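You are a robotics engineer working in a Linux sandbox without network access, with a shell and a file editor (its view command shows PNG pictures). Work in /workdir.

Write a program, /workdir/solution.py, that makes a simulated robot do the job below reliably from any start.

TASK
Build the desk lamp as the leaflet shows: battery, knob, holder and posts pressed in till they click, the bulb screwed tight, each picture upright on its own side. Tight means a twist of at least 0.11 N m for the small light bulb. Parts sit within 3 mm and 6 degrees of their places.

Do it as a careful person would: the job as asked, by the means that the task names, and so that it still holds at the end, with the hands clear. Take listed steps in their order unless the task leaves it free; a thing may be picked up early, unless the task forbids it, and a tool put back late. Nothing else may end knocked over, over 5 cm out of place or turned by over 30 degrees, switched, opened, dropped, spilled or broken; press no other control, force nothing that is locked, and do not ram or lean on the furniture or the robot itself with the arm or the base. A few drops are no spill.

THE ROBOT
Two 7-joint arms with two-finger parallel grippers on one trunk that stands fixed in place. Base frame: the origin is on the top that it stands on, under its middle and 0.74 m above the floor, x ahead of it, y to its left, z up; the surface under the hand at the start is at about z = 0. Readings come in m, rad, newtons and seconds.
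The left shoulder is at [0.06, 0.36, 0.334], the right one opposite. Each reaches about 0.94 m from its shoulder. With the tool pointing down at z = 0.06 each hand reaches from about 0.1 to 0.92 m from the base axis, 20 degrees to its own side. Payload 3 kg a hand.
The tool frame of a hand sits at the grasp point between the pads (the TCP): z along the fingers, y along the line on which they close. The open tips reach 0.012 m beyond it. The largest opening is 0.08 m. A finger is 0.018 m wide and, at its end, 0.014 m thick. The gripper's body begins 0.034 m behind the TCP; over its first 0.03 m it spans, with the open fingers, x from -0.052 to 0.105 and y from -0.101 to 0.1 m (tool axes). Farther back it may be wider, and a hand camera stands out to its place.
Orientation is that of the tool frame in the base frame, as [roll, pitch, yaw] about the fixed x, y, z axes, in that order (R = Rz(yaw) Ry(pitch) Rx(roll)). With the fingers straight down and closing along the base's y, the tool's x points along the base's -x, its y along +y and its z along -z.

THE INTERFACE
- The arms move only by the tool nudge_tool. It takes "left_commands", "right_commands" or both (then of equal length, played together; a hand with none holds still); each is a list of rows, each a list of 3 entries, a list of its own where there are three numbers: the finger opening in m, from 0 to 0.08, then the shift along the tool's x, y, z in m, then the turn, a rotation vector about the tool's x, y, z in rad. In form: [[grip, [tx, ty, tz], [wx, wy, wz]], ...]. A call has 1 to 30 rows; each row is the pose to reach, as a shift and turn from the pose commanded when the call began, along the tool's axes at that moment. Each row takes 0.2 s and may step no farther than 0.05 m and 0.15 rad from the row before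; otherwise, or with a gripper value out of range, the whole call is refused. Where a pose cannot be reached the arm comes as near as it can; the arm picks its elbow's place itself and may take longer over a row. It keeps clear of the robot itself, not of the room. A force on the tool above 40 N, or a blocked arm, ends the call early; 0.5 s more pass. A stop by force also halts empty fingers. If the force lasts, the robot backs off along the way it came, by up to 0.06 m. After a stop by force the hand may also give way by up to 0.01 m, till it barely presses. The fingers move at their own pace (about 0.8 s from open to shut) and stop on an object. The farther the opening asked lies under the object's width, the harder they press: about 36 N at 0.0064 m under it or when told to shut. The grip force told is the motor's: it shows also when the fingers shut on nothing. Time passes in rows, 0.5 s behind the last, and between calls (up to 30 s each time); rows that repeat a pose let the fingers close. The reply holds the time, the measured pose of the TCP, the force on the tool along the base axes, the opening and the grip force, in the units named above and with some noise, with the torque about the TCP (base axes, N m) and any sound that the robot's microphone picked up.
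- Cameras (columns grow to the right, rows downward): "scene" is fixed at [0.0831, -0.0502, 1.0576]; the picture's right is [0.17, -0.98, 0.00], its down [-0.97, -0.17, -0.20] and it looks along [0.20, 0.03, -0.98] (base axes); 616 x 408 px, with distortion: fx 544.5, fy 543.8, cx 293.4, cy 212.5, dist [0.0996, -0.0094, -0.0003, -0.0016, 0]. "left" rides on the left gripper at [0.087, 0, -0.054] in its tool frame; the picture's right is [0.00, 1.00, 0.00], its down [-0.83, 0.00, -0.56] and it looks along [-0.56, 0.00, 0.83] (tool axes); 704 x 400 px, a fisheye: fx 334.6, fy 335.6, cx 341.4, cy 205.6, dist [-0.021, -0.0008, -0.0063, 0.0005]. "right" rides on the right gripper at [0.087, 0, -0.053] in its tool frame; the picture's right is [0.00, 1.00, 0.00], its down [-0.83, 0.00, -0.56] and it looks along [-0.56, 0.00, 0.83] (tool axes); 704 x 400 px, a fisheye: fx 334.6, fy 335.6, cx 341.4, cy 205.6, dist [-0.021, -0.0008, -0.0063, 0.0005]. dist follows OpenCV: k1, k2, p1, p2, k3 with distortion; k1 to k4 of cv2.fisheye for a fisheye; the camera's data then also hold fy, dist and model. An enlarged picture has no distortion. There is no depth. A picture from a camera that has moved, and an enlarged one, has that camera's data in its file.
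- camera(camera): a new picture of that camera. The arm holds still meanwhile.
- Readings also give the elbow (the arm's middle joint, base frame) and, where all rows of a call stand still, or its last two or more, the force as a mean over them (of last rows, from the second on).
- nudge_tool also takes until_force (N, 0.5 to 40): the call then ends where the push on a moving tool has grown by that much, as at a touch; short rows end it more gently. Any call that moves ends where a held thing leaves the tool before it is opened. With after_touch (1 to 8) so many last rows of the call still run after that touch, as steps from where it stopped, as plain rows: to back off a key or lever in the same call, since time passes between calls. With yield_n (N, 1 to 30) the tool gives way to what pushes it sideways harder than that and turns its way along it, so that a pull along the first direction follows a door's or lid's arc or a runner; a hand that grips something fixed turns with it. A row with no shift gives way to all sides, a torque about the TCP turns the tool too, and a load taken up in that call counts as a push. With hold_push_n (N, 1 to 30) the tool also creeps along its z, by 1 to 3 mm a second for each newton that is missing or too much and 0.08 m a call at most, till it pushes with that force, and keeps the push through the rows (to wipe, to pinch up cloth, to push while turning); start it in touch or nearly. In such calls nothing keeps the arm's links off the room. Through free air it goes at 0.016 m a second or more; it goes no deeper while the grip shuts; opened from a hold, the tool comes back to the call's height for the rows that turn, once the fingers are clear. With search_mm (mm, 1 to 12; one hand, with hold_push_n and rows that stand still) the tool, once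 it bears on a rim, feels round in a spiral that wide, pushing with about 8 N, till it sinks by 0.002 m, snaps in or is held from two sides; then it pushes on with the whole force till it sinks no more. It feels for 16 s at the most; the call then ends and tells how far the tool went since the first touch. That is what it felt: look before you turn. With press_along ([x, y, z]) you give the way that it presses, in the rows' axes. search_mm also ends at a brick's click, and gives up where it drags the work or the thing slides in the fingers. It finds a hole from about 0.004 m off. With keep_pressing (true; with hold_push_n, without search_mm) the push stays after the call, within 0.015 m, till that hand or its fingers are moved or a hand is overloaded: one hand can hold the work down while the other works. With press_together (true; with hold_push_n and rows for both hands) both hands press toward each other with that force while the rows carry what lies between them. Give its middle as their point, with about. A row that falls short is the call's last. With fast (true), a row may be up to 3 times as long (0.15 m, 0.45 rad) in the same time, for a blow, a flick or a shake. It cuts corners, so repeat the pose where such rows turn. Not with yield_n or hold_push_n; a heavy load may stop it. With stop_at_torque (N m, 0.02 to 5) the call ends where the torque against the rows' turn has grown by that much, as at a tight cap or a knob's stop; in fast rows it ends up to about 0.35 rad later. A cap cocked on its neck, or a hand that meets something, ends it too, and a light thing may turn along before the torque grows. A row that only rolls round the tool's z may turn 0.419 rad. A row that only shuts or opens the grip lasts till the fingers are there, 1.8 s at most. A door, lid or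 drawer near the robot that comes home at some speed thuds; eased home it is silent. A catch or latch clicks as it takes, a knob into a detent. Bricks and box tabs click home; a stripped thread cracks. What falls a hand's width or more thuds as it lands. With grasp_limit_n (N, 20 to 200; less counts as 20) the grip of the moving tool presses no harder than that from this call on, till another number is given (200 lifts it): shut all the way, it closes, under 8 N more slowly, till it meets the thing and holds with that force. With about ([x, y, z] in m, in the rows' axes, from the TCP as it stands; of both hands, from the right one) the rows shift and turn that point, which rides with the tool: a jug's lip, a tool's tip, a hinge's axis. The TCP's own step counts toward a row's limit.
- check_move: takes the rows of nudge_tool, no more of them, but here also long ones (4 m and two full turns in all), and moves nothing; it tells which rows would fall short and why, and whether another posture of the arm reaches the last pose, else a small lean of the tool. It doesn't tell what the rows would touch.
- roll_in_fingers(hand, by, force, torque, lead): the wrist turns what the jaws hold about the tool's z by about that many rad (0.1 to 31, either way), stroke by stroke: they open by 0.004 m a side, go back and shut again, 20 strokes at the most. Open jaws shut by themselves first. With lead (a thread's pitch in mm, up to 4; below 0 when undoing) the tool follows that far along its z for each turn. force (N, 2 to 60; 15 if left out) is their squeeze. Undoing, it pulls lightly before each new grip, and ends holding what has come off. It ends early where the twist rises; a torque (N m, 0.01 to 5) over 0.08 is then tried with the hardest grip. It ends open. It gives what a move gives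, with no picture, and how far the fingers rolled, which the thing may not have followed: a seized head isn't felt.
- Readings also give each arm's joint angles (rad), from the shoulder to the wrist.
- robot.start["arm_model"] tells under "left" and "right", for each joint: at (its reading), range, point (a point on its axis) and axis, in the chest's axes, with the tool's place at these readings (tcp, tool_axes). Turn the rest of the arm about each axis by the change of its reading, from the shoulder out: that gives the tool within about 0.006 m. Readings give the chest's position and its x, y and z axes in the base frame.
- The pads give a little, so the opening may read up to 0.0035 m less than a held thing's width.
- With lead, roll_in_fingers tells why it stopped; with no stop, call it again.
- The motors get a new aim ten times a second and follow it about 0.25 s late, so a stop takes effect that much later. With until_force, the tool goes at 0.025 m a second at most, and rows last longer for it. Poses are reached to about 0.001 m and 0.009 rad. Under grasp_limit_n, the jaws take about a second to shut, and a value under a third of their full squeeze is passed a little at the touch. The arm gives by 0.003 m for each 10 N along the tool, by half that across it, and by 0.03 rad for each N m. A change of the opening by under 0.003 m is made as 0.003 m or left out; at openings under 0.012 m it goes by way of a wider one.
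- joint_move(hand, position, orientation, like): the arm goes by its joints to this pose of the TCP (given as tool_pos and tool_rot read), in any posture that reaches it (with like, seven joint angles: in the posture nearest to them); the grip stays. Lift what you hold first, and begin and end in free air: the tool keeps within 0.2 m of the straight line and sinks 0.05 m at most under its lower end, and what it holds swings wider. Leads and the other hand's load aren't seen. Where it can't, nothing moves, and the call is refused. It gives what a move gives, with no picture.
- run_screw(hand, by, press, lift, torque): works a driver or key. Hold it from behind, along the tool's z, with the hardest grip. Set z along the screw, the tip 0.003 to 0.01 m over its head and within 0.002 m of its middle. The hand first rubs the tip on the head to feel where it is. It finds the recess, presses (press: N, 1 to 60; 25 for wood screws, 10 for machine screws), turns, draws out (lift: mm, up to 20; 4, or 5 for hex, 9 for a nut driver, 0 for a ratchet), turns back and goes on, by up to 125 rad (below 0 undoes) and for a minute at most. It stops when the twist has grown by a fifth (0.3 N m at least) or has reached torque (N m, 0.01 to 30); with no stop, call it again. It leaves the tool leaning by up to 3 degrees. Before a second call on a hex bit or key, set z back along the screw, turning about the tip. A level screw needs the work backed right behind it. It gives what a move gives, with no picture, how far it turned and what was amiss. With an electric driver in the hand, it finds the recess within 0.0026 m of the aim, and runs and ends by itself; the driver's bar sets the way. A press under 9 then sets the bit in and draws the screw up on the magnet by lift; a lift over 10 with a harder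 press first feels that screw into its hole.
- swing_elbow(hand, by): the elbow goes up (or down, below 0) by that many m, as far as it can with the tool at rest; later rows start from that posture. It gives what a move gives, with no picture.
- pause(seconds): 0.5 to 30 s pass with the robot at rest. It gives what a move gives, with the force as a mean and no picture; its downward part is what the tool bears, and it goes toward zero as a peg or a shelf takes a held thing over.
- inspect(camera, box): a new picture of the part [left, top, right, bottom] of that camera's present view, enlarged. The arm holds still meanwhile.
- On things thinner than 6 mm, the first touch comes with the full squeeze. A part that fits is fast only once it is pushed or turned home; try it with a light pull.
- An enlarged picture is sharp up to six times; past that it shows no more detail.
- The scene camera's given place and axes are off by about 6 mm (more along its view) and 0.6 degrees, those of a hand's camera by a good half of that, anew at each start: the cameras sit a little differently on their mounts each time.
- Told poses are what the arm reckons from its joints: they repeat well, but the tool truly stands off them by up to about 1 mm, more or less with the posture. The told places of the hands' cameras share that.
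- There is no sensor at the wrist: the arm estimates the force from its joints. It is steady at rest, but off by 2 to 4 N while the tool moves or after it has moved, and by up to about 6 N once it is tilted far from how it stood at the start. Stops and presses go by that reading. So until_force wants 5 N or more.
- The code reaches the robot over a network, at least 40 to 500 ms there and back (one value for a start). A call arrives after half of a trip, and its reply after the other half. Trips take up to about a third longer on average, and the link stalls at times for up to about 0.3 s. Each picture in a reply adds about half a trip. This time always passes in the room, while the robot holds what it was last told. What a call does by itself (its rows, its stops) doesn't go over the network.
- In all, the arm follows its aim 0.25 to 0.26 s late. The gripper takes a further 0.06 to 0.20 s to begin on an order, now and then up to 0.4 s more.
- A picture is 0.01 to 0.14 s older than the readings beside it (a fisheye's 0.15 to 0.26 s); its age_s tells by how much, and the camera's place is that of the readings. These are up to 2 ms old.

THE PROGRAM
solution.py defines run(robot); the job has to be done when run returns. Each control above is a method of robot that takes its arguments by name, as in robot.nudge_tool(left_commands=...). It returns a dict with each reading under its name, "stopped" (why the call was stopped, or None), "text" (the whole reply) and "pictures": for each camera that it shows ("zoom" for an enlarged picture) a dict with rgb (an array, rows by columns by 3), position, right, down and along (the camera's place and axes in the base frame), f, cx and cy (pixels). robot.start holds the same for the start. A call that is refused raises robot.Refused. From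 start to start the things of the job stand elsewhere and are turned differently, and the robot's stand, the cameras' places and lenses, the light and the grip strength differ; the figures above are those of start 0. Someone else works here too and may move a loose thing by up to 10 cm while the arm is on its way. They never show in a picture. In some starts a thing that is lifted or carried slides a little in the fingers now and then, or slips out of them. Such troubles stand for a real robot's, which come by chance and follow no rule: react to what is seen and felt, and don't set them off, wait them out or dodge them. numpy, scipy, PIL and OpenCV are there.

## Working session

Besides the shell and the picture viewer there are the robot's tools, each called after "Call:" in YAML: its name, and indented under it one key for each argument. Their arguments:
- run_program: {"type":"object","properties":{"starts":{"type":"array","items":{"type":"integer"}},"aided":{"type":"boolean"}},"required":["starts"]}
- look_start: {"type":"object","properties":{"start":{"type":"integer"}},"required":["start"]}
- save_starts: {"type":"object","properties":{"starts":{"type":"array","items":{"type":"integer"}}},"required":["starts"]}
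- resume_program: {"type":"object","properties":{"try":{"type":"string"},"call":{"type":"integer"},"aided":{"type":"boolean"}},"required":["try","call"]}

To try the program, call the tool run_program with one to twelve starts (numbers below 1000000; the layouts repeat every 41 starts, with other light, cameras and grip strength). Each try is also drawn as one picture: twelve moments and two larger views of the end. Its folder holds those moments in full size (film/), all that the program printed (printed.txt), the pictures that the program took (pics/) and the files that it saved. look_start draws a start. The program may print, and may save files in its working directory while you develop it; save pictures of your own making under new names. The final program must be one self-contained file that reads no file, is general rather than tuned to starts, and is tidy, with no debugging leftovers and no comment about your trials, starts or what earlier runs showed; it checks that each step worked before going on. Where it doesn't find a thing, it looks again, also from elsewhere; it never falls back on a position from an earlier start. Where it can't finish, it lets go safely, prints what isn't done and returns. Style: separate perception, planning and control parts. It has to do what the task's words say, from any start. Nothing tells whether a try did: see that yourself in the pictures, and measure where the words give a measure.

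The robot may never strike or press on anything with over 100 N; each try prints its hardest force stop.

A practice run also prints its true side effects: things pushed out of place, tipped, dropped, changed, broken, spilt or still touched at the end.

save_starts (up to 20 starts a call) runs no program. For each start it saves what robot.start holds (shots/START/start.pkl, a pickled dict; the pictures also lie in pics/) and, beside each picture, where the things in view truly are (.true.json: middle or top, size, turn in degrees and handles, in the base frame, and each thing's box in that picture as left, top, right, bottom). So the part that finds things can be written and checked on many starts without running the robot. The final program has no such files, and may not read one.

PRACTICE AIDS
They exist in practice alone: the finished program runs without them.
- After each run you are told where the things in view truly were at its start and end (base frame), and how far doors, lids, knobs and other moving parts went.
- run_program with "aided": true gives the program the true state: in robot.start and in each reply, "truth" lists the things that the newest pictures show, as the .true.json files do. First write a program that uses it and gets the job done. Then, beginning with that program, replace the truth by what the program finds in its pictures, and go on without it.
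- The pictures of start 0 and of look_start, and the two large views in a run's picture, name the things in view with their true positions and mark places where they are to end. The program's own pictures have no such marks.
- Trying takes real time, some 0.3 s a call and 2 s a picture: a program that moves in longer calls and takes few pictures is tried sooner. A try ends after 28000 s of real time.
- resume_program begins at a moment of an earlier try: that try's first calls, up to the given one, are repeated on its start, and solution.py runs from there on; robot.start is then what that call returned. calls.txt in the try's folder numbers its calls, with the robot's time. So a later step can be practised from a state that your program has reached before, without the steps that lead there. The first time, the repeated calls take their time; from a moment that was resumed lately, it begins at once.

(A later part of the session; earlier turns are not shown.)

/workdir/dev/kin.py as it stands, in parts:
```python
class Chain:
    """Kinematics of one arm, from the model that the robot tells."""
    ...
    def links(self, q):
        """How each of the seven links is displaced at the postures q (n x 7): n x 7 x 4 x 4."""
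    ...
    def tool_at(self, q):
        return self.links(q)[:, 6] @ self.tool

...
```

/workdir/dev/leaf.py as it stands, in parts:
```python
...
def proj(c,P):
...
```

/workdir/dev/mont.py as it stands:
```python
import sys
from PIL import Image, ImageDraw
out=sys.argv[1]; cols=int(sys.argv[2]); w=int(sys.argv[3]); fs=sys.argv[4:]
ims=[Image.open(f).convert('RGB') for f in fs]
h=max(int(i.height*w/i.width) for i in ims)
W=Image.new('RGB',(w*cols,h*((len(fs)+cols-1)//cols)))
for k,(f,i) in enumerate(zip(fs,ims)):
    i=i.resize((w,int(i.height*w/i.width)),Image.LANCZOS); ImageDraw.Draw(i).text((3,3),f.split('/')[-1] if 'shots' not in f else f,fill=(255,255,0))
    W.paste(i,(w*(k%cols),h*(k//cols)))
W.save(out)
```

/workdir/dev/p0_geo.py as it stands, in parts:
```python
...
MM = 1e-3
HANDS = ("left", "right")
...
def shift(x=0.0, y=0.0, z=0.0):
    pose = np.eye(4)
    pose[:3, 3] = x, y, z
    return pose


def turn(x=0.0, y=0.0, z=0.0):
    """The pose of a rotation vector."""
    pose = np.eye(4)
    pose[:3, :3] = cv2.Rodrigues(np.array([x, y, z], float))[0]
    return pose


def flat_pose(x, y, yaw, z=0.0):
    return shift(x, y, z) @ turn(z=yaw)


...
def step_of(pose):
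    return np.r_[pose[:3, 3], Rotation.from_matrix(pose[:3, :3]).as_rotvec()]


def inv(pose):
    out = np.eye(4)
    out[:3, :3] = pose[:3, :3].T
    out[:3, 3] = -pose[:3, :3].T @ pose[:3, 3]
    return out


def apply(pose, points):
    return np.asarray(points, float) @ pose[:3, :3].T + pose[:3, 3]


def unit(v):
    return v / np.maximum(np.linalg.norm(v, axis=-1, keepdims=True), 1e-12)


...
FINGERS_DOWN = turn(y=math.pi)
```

View /workdir/tmp/a.png

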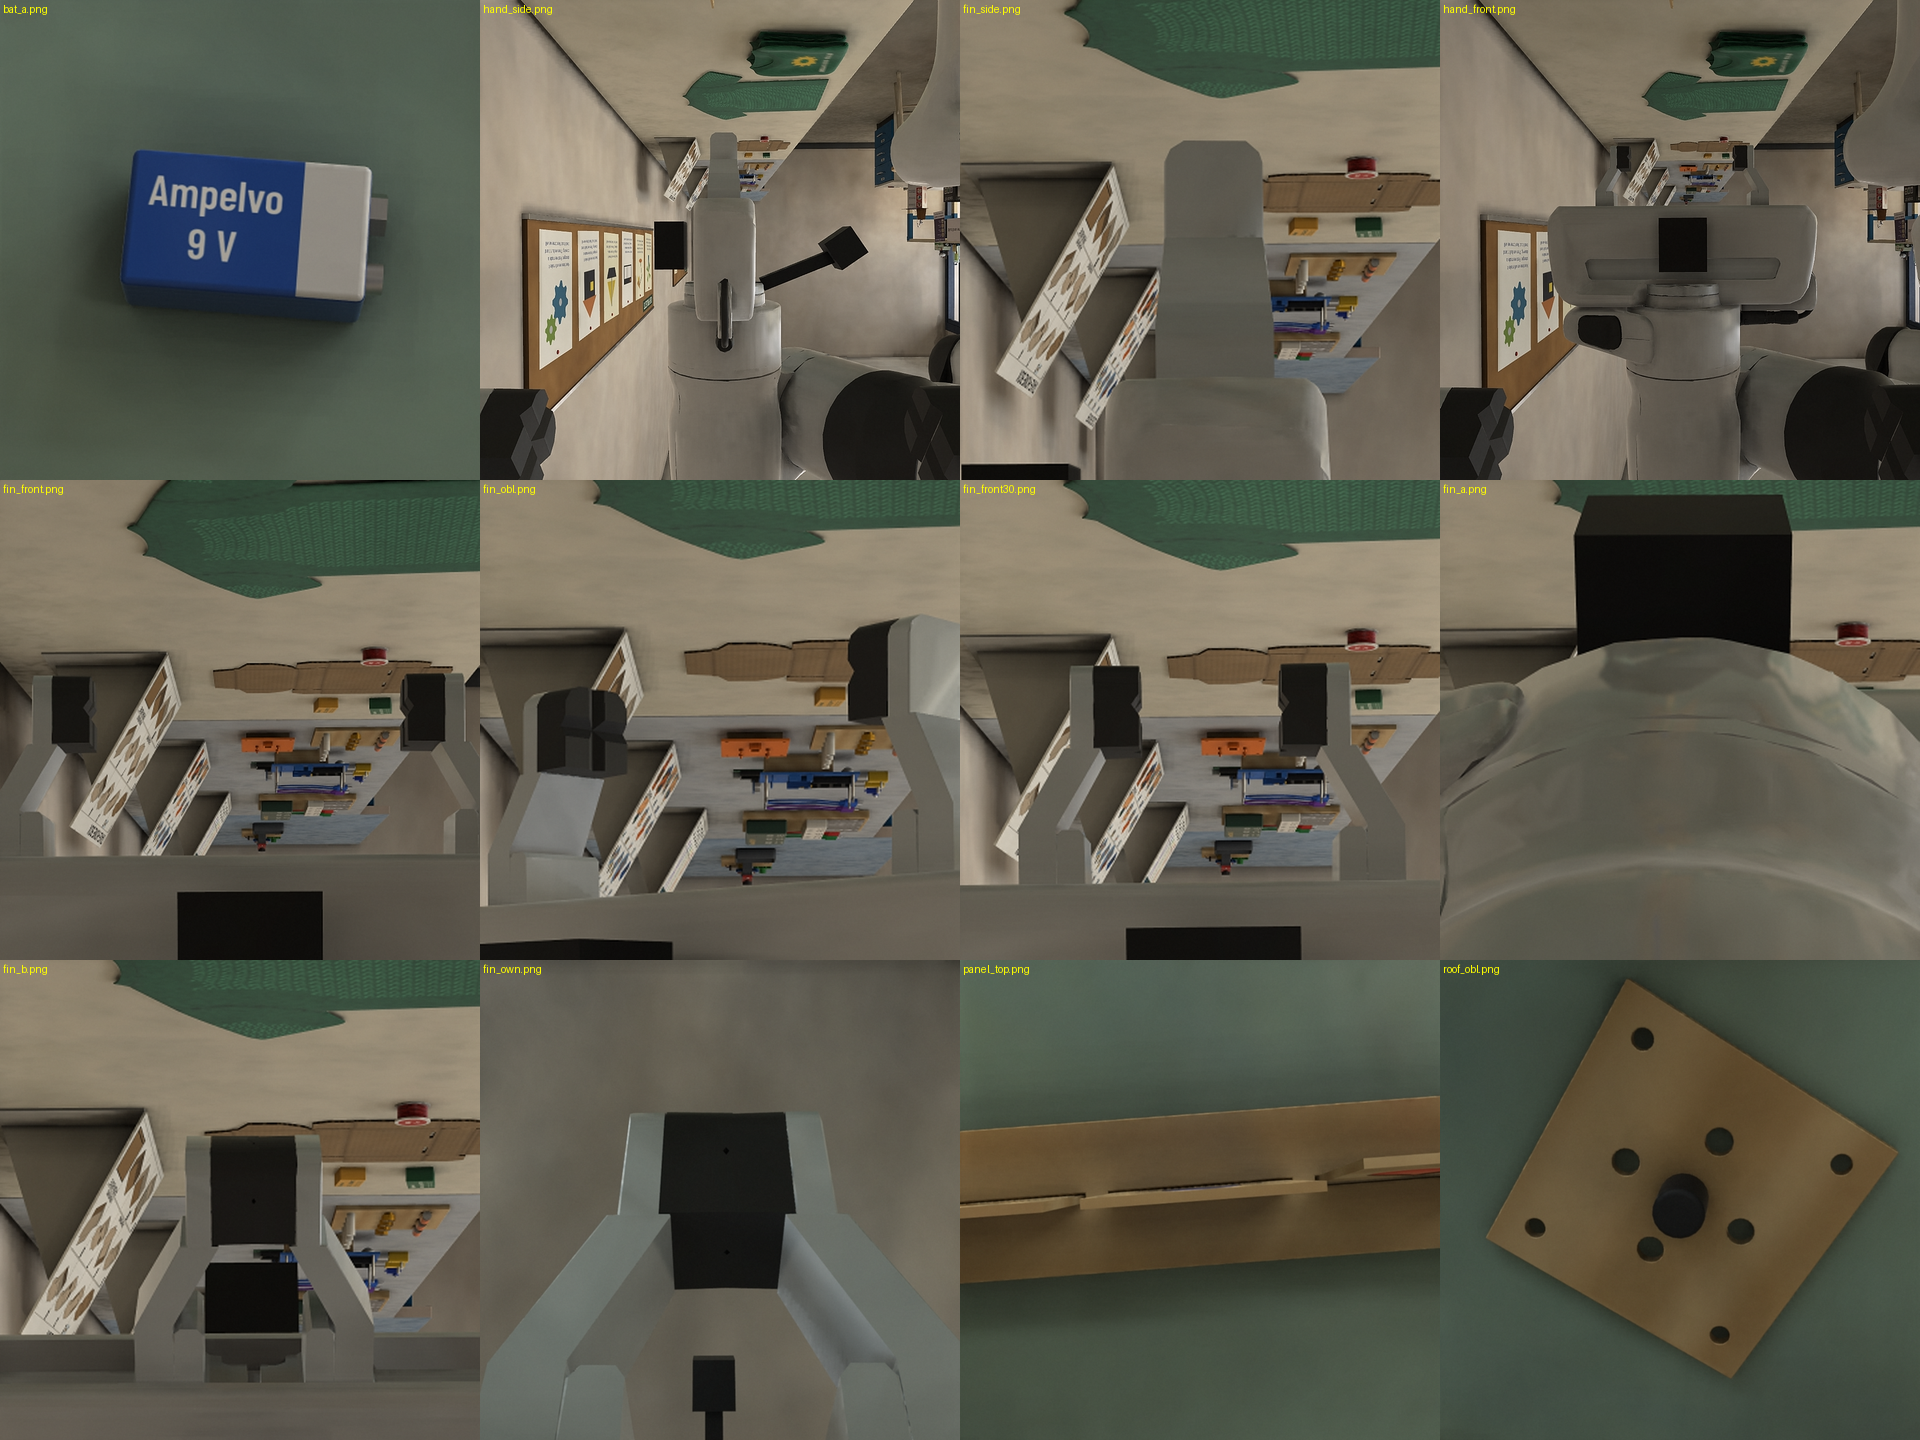

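```bash
cd /workdir; rm tmp/a.png; python3 dev/mont.py tmp/a.png 3 640 $(ls runs/005_start9/pics/*right.png | tail -3) $(ls runs/005_start6/pics/*right.png | tail -3) runs/005_start5/film/04*.png runs/005_start5/pics/005*.png runs/005_start5/pics/007*.png; cat runs/005_start5/calls.txt | head -5; python3 -c "
import pickle
for s in range(20):
    st=pickle.load(open(f'shots/{s}/start.pkl','rb')); print(s,[k for k in st if 'head' in k or 'look' in k], st['pictures']['scene']['rgb'].shape, st['pictures']['left']['rgb'].shape,st['pictures']['left']['model'],st['pictures']['left']['f'],st['pictures']['left']['position']-st['left_tool_pos'],st['pictures']['right']['along'])
"
```

```text
1 2.3 s joint_move
2 4.3 s joint_move
3 7.4 s joint_move
4 7.5 s camera
5 10.8 s joint_move
0 [] (408, 616, 3) (400, 704, 3) fisheye 334.6 [-0.0862 -0.0002  0.0537] [ 0.5608  0.0016 -0.828 ]
1 [] (408, 616, 3) (400, 704, 3) fisheye 334.6 [-0.0869  0.0009  0.0533] [ 0.562  -0.001  -0.8272]
2 [] (408, 616, 3) (400, 704, 3) fisheye 334.6 [-0.0871  0.0003  0.054 ] [ 5.626e-01  6.000e-04 -8.267e-01]
3 [] (408, 616, 3) (400, 704, 3) fisheye 334.6 [-0.0861  0.0005  0.0537] [ 5.633e-01 -3.000e-04 -8.263e-01]
4 [] (408, 616, 3) (400, 704, 3) fisheye 334.6 [-0.0861  0.0005  0.0536] [ 5.617e-01 -6.000e-04 -8.274e-01]
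5 ['head pan, tilt'] (408, 616, 3) (400, 704, 3) fisheye 334.6 [-0.0871  0.      0.0539] [ 0.5616  0.0019 -0.8274]
6 [] (408, 616, 3) (400, 704, 3) fisheye 334.6 [-0.0866 -0.0007  0.0538] [ 0.5624 -0.     -0.8269]
7 [] (408, 616, 3) (400, 704, 3) fisheye 334.6 [-0.0861  0.      0.0539] [ 5.616e-01  4.000e-04 -8.274e-01]
8 [] (408, 616, 3) (400, 704, 3) fisheye 334.6 [-0.0868  0.0003  0.0538] [ 0.5621 -0.0013 -0.827 ]
9 [] (408, 616, 3) (400, 704, 3) fisheye 334.6 [-0.0865 -0.0007  0.0537] [ 0.5627 -0.001  -0.8267]
10 [] (408, 616, 3) (400, 704, 3) fisheye 334.6 [-0.0873  0.      0.0533] [ 5.622e-01 -7.000e-04 -8.270e-01]
11 [] (408, 616, 3) (400, 704, 3) fisheye 334.6 [-0.0867 -0.0006  0.0537] [ 5.617e-01 -2.000e-04 -8.274e-01]
12 [] (408, 616, 3) (400, 704, 3) fisheye 334.6 [-0.0862  0.0002  0.0536] [ 0.5655  0.0009 -0.8247]
13 [] (408, 616, 3) (400, 704, 3) fisheye 334.6 [-0.087   0.0004  0.0539] [ 0.5628  0.0011 -0.8266]
14 [] (408, 616, 3) (400, 704, 3) fisheye 334.6 [-8.63e-02  1.00e-04  5.35e-02] [ 0.5632  0.001  -0.8264]
15 [] (408, 616, 3) (400, 704, 3) fisheye 334.6 [-0.0866 -0.0005  0.0532] [ 0.5594 -0.0023 -0.8289]
16 [] (408, 616, 3) (400, 704, 3) fisheye 334.6 [-0.0864 -0.0006  0.0537] [ 0.5609 -0.001  -0.8278]
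17 [] (408, 616, 3) (400, 704, 3) fisheye 334.6 [-0.086  -0.0002  0.0539] [ 0.5616 -0.     -0.8274]
18 [] (408, 616, 3) (400, 704, 3) fisheye 334.6 [-8.59e-02 -1.00e-04  5.37e-02] [ 5.634e-01 -2.000e-04 -8.261e-01]
19 [] (408, 616, 3) (400, 704, 3) fisheye 334.6 [-0.0861 -0.0002  0.0536] [ 5.610e-01 -2.000e-04 -8.279e-01]
```

View /workdir/tmp/a.png

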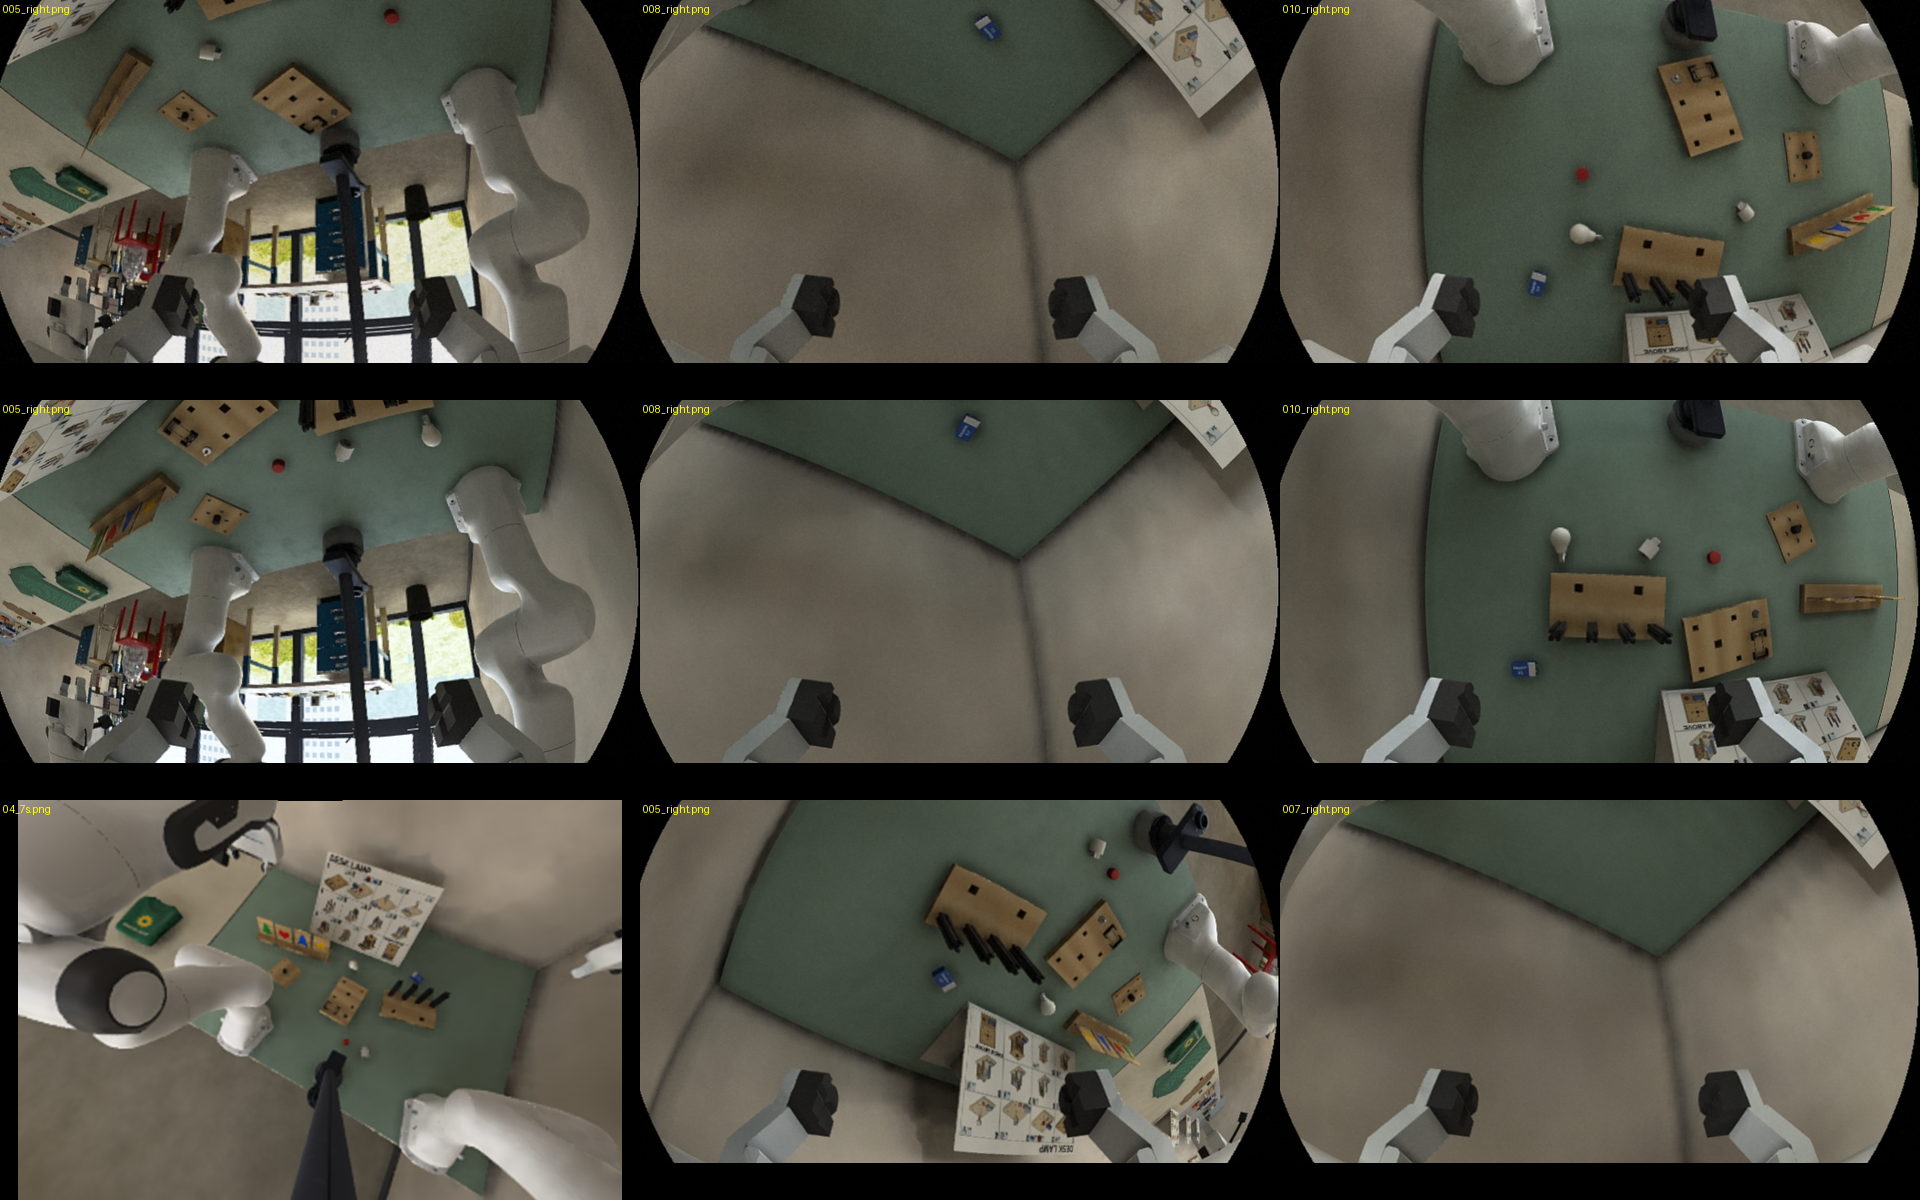

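```bash
cd /workdir; cat > dev/t1.py <<'EOF'
exec(open('dev/p0_geo.py').read()); exec(open('dev/kin.py').read())
import pickle,json,glob
np.set_printoptions(precision=3,suppress=True,linewidth=160)
src=open('dev/leaf.py').read().split('out=[]')[0]; exec(src)
st=pickle.load(open('shots/5/start.pkl','rb'))
C=Chain(st,'right'); q=np.array([0.269,-0.654,-0.269,2.377,0.014,1.518,-0.625])
L=C.links(q)[0]; print([apply(L[j],C.points[j]) for j in range(7)], C.tool_at(q)[0])
def ortho(c,rgb):
    x,y=np.meshgrid(np.linspace(.9,-.2,440),np.linspace(.8,-.8,640),indexing='ij')
    P=np.stack([x,y,0*x],-1); im=cv2.remap(rgb,*proj(c,P),cv2.INTER_LINEAR); im=np.clip(im*1.5,0,255).astype('u1')
    for v in np.arange(-.8,.81,.1): cv2.line(im,(int((.8-v)*400),0),(int((.8-v)*400),440),(255,255,0) if abs(v)<.01 or abs(abs(v)-.5)<.01 else (200,200,200),1)
    for v in np.arange(-.2,.91,.1): cv2.line(im,(0,int((.9-v)*400)),(640,int((.9-v)*400)),(255,255,0) if abs(v)<.01 or abs(v-.5)<.01 else (200,200,200),1)
    return im
out=[]
for s in [5,9,6]:
    f=sorted(glob.glob(f'runs/005_start{s}/pics/*right.png'))[-1]
    c={k:(np.array(v) if isinstance(v,list) else v) for k,v in json.load(open(f[:-3]+'json')).items()}
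    out.append(ortho(c,cv2.imread(f)))
for s in [0,17,10]:
    c=pickle.load(open(f'shots/{s}/start.pkl','rb'))['pictures']['right']; out.append(ortho(c,c['rgb'][...,::-1].copy()))
cv2.imwrite('tmp/a.png',np.vstack([np.hstack(out[:3]),np.hstack(out[3:])]))
EOF
python3 dev/t1.py
```

```text
[array([ 0.06 , -0.36 ,  0.334]), array([ 0.06 , -0.36 ,  0.334]), array([-0.125, -0.411,  0.585]), array([-0.059, -0.415,  0.633]), array([ 0.333, -0.397,  0.649]), array([ 0.333, -0.397,  0.649]), array([ 0.407, -0.373,  0.535])] [[-0.774 -0.621 -0.126  0.395]
 [-0.633  0.756  0.168 -0.356]
 [-0.009  0.21  -0.978  0.437]
 [ 0.     0.     0.     1.   ]]
```

View /workdir/tmp/a.png

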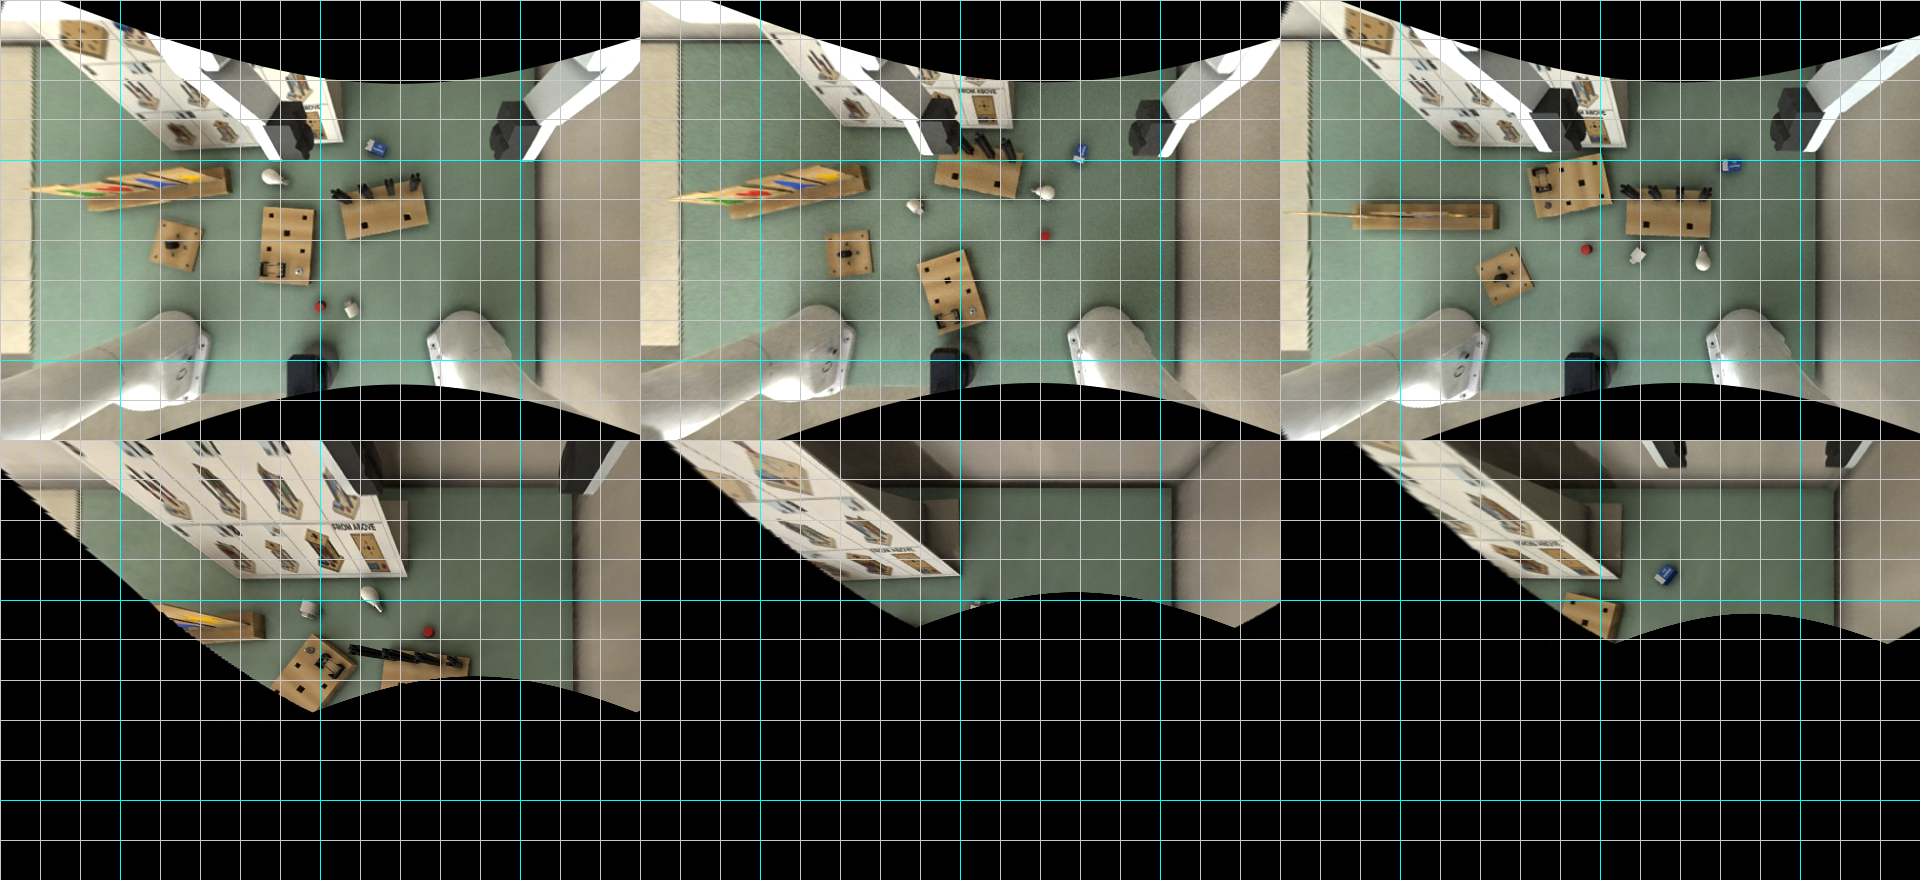

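```bash
cd /workdir; cat > dev/body.py <<'EOF'
def spheres(first, last, radius, count):
    """A row of spheres (x, y, z, radius) from one point to another, given in mm."""
    return np.c_[np.linspace(first, last, count), np.full(count, radius)] * MM


def finger_spheres(opening):
    one = np.vstack([spheres((x, y, 7), (x, y, -6), 5, 3) for x in (-4.5, 4.5) for y in (5, 9)]
                    + [spheres((x, 14, -13), (x, 21, -34), 6.5, 4) for x in (-4.5, 4.5)])
    one[:, 1] += opening / 2
    return np.vstack([one, one * (1, -1, 1, 1)])


PALM = np.vstack(
    [spheres((x, -91, -47), (x, 91, -47), 13, 15) for x in (-7, 7)]
    + [spheres((0, -81, z), (0, 81, z), 23, 9) for z in (-62, -82)]
    + [spheres((-42, y, -61), (-42, y, -80), 13, 3) for y in (-5, 5)]
    + [spheres((87, y, -54), (96, y, -65), 20, 2) for y in (-2, 2)]
    + [spheres((30, 0, -94), (72, 0, -71), 9, 5), spheres((0, 35, -112), (0, 92, -112), 14, 4),
       spheres((0, 0, -125), (0, 0, -240), 48, 5), spheres((0, -55, -126), (0, -62, -126), 30, 2)])


def arm_spheres(chain):
    """Spheres round the links as the model stands: the link each rides on, and (x, y, z, radius)."""
    point, axis = chain.points, chain.axes
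    upper = unit(point[2] - point[1])
    fore = axis[4] * np.sign(axis[4] @ (point[4] - point[3]))
    knee = point[4] - fore * (fore @ (point[4] - point[3]))
    rows = [(0, point[0] - (0, 0, 0.25), point[0] - (0, 0, 0.08), 0.068, 3),
            (0, point[1] - 0.065 * axis[1], point[1] + 0.065 * axis[1], 0.068, 3),
            (1, point[1] + 0.08 * upper, point[2] - 0.05 * upper, 0.066, 4),
            (2, point[3] - 0.055 * axis[3], point[3] + 0.055 * axis[3], 0.064, 3),
            (3, knee + 0.04 * fore, knee + 0.19 * fore, 0.064, 3),
            (4, point[4] - 0.05 * fore, point[4], 0.056, 2)]
    rows += [(4, point[4] - 0.19 * fore + 0.04 * side * axis[5], point[4] + 0.08 * side * axis[5], 0.052, 4)
             for side in (-1,)]
    link = np.concatenate([np.full(count, j) for j, _, _, _, count in rows])
    return link, np.vstack([np.c_[np.linspace(a, b, count), np.full(count, r)] for _, a, b, r, count in rows])
EOF
cat > dev/t1.py <<'EOF'
exec(open('dev/p0_geo.py').read()); exec(open('dev/kin.py').read()); exec(open('dev/body.py').read())
import pickle,json,glob
exec(open('dev/leaf.py').read().split('out=[]')[0])
def draw(im,c,S,k=1,col=(0,255,255)):
    c=dict(c); c.setdefault('fy',c['f']); c.setdefault('dist',[0,0]); c.setdefault('model','r')
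    u,v=proj(c,S[:,:3]); d=(S[:,:3]-c['position'])@c['along']
    for a,b,r,dd in zip(u,v,S[:,3],d):
        if dd>.05 and abs(a)<3000 and abs(b)<3000: cv2.circle(im,(int(a*k),int(b*k)),int(k*c['f']*r/dd),col,1)
out=[]
for s in [3,11,6,13]:
    st=pickle.load(open(f'shots/{s}/start.pkl','rb')); c=st['pictures']['scene']; im=cv2.resize(c['rgb'][...,::-1],(924,612))
    for h in HANDS:
        C=Chain(st,h); l,S=arm_spheres(C); draw(im,c,S,1.5,(0,0,255))
        draw(im,c,np.c_[apply(C.tool,PALM[-7:,:3]),PALM[-7:,3]],1.5,(255,0,0))
    out.append(im)
top=np.vstack([np.hstack(out[:2]),np.hstack(out[2:])])
o=[]
for n,T in [('hand_side',shift(.4,.12,.4)@FINGERS_DOWN),('hand_front',shift(.4,.12,.4)@turn(z=-np.pi/2)@FINGERS_DOWN),('fin_front',shift(.4,.12,.4)@turn(z=-np.pi/2)@FINGERS_DOWN)]:
    c=pickle.load(open(f'runs/004_start0/{n}.pkl','rb')); im=c['rgb'][...,::-1].copy(); S=np.vstack([PALM,finger_spheres(.08)])
    draw(im,c,np.c_[apply(T,S[:,:3]),S[:,3]]); o.append(cv2.resize(im,(616,616),interpolation=cv2.INTER_AREA))
cv2.imwrite('tmp/a.png',np.vstack([top,np.hstack(o)]))
EOF
python3 dev/t1.py
```

```text
(no output)
```

View /workdir/tmp/a.png

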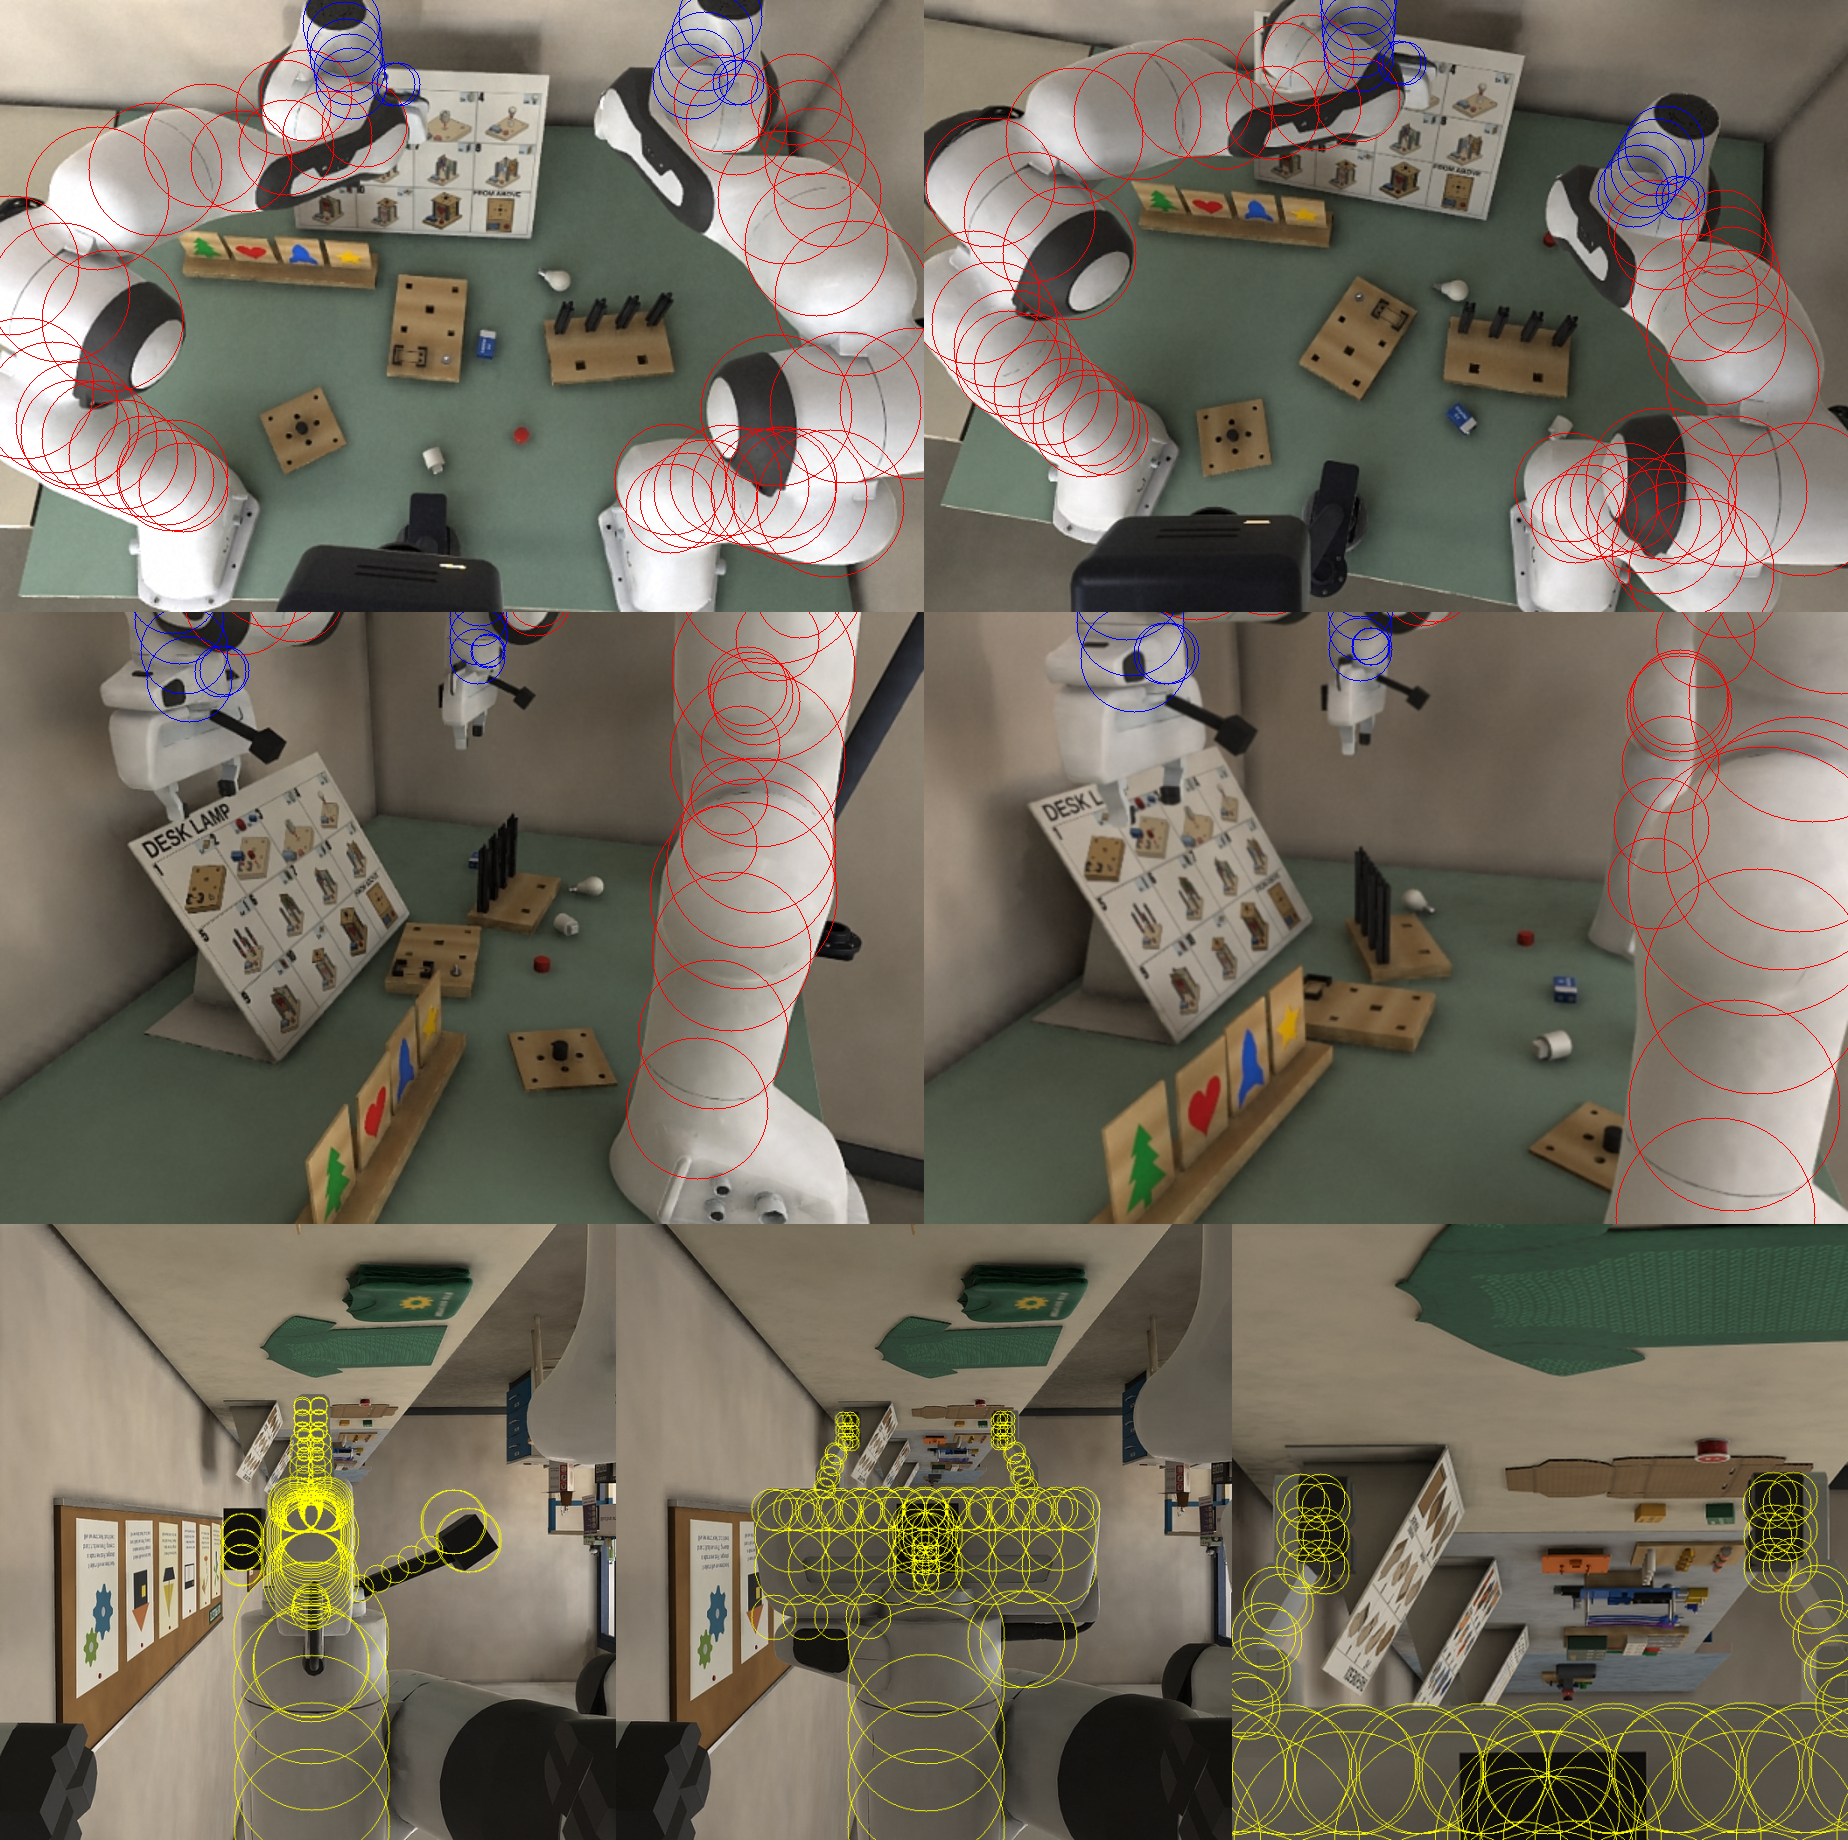

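```bash
cd /workdir; cat > dev/t1.py <<'EOF'
exec(open('dev/p0_geo.py').read())
import pickle,json,glob
np.set_printoptions(precision=2,suppress=True,linewidth=160)
for f in sorted(glob.glob('runs/003_start0/*.pkl'))[:14]:
    z=pickle.load(open(f,'rb')); T=shift(*z['tool'][0]); T[:3,:3]=z['tool'][1]
    Cc=shift(*z['position']); Cc[:3,:3]=np.c_[z['right'],z['down'],z['along']]
    M=inv(T)@Cc; print(f[-16:],step_of(M)*1000,z['f'],z['rgb'].shape)
def rect(f,pose,half,res=.1e-3,gain=2.0,grid=.005):
    z=pickle.load(open(f,'rb')); A=np.array([z['right'],z['down'],z['along']])
    n=int(2*half/res); x,y=np.meshgrid((np.arange(n)-n/2)*res,-(np.arange(n)-n/2)*res)
    P=apply(pose,np.stack([x,y,0*x],-1)); v=(P-z['position'])@A.T
    im=cv2.remap(z['rgb'][...,::-1].copy(),(z['cx']+z['f']*v[...,0]/v[...,2]).astype('f4'),(z['cy']+z['f']*v[...,1]/v[...,2]).astype('f4'),cv2.INTER_CUBIC)
    im=np.clip(im*gain,0,255).astype('u1'); o=im.copy()
    for k in range(-40,41):
        p=int(round(n/2+k*grid/res)); c=(0,255,255) if k==0 else (255,255,255)
        cv2.line(o,(p,0),(p,n),c,1); cv2.line(o,(0,p),(n,p),c,1)
    return cv2.addWeighted(o,.3,im,.7,0)
B=flat_pose(.305,.003,np.radians(52))
o=[rect('runs/003_start0/base_top.pkl',B@shift(0,0,.018),.1,.2e-3,1.6,.01),rect('runs/003_start0/stand_top.pkl',flat_pose(.311,-.27,np.radians(-97),.018),.11,.22e-3,1.6,.01)]
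cv2.imwrite('tmp/a.png',np.hstack([a[:999,:999] for a in o]))
EOF
python3 dev/t1.py
```

```text
rt0/base_obl.pkl [  85.87    0.19  -53.67 -467.54 -466.88 1520.72] 755.0 (704, 704, 3)
rt0/base_top.pkl [  86.22    0.15  -54.21 -468.67 -466.17 1519.19] 867.2 (704, 704, 3)
rt0/bulb_obl.pkl [  85.71   -0.35  -53.63 -468.25 -467.05 1520.42] 2626.2 (704, 704, 3)
rt0/bulb_top.pkl [  86.13   -0.1   -53.64 -469.75 -465.45 1519.19] 2583.2 (704, 704, 3)
rt0/clip_obl.pkl [  85.87    0.29  -53.77 -467.73 -466.87 1520.7 ] 2120.8 (704, 704, 3)
rt0/clip_top.pkl [  85.31    0.36  -54.46 -467.66 -468.12 1517.94] 2067.9 (704, 704, 3)
0/holder_obl.pkl [  85.89   -0.07  -53.87 -469.24 -466.11 1520.06] 2626.2 (704, 704, 3)
0/holder_top.pkl [  86.     -0.15  -53.9  -468.95 -466.42 1519.56] 2613.2 (704, 704, 3)
rt0/hole_top.pkl [  84.51    0.36  -55.24 -459.14 -461.65 1520.53] 1905.3 (704, 704, 3)
rt0/knob_obl.pkl [  85.49    0.29  -53.87 -466.25 -464.38 1520.95] 2626.2 (704, 704, 3)
rt0/knob_top.pkl [  86.72    0.18  -54.49 -468.42 -467.46 1518.66] 2613.2 (704, 704, 3)
t0/panel_obl.pkl [  86.47   -0.18  -53.15 -469.79 -468.53 1521.48] 1160.4 (704, 704, 3)
t0/panel_top.pkl [  86.4    -0.44  -53.35 -468.43 -468.92 1519.1 ] 1255.5 (704, 704, 3)
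t0/post_foot.pkl [  85.46   -0.04  -53.94 -465.99 -464.   1520.35] 2466.0 (704, 704, 3)
```

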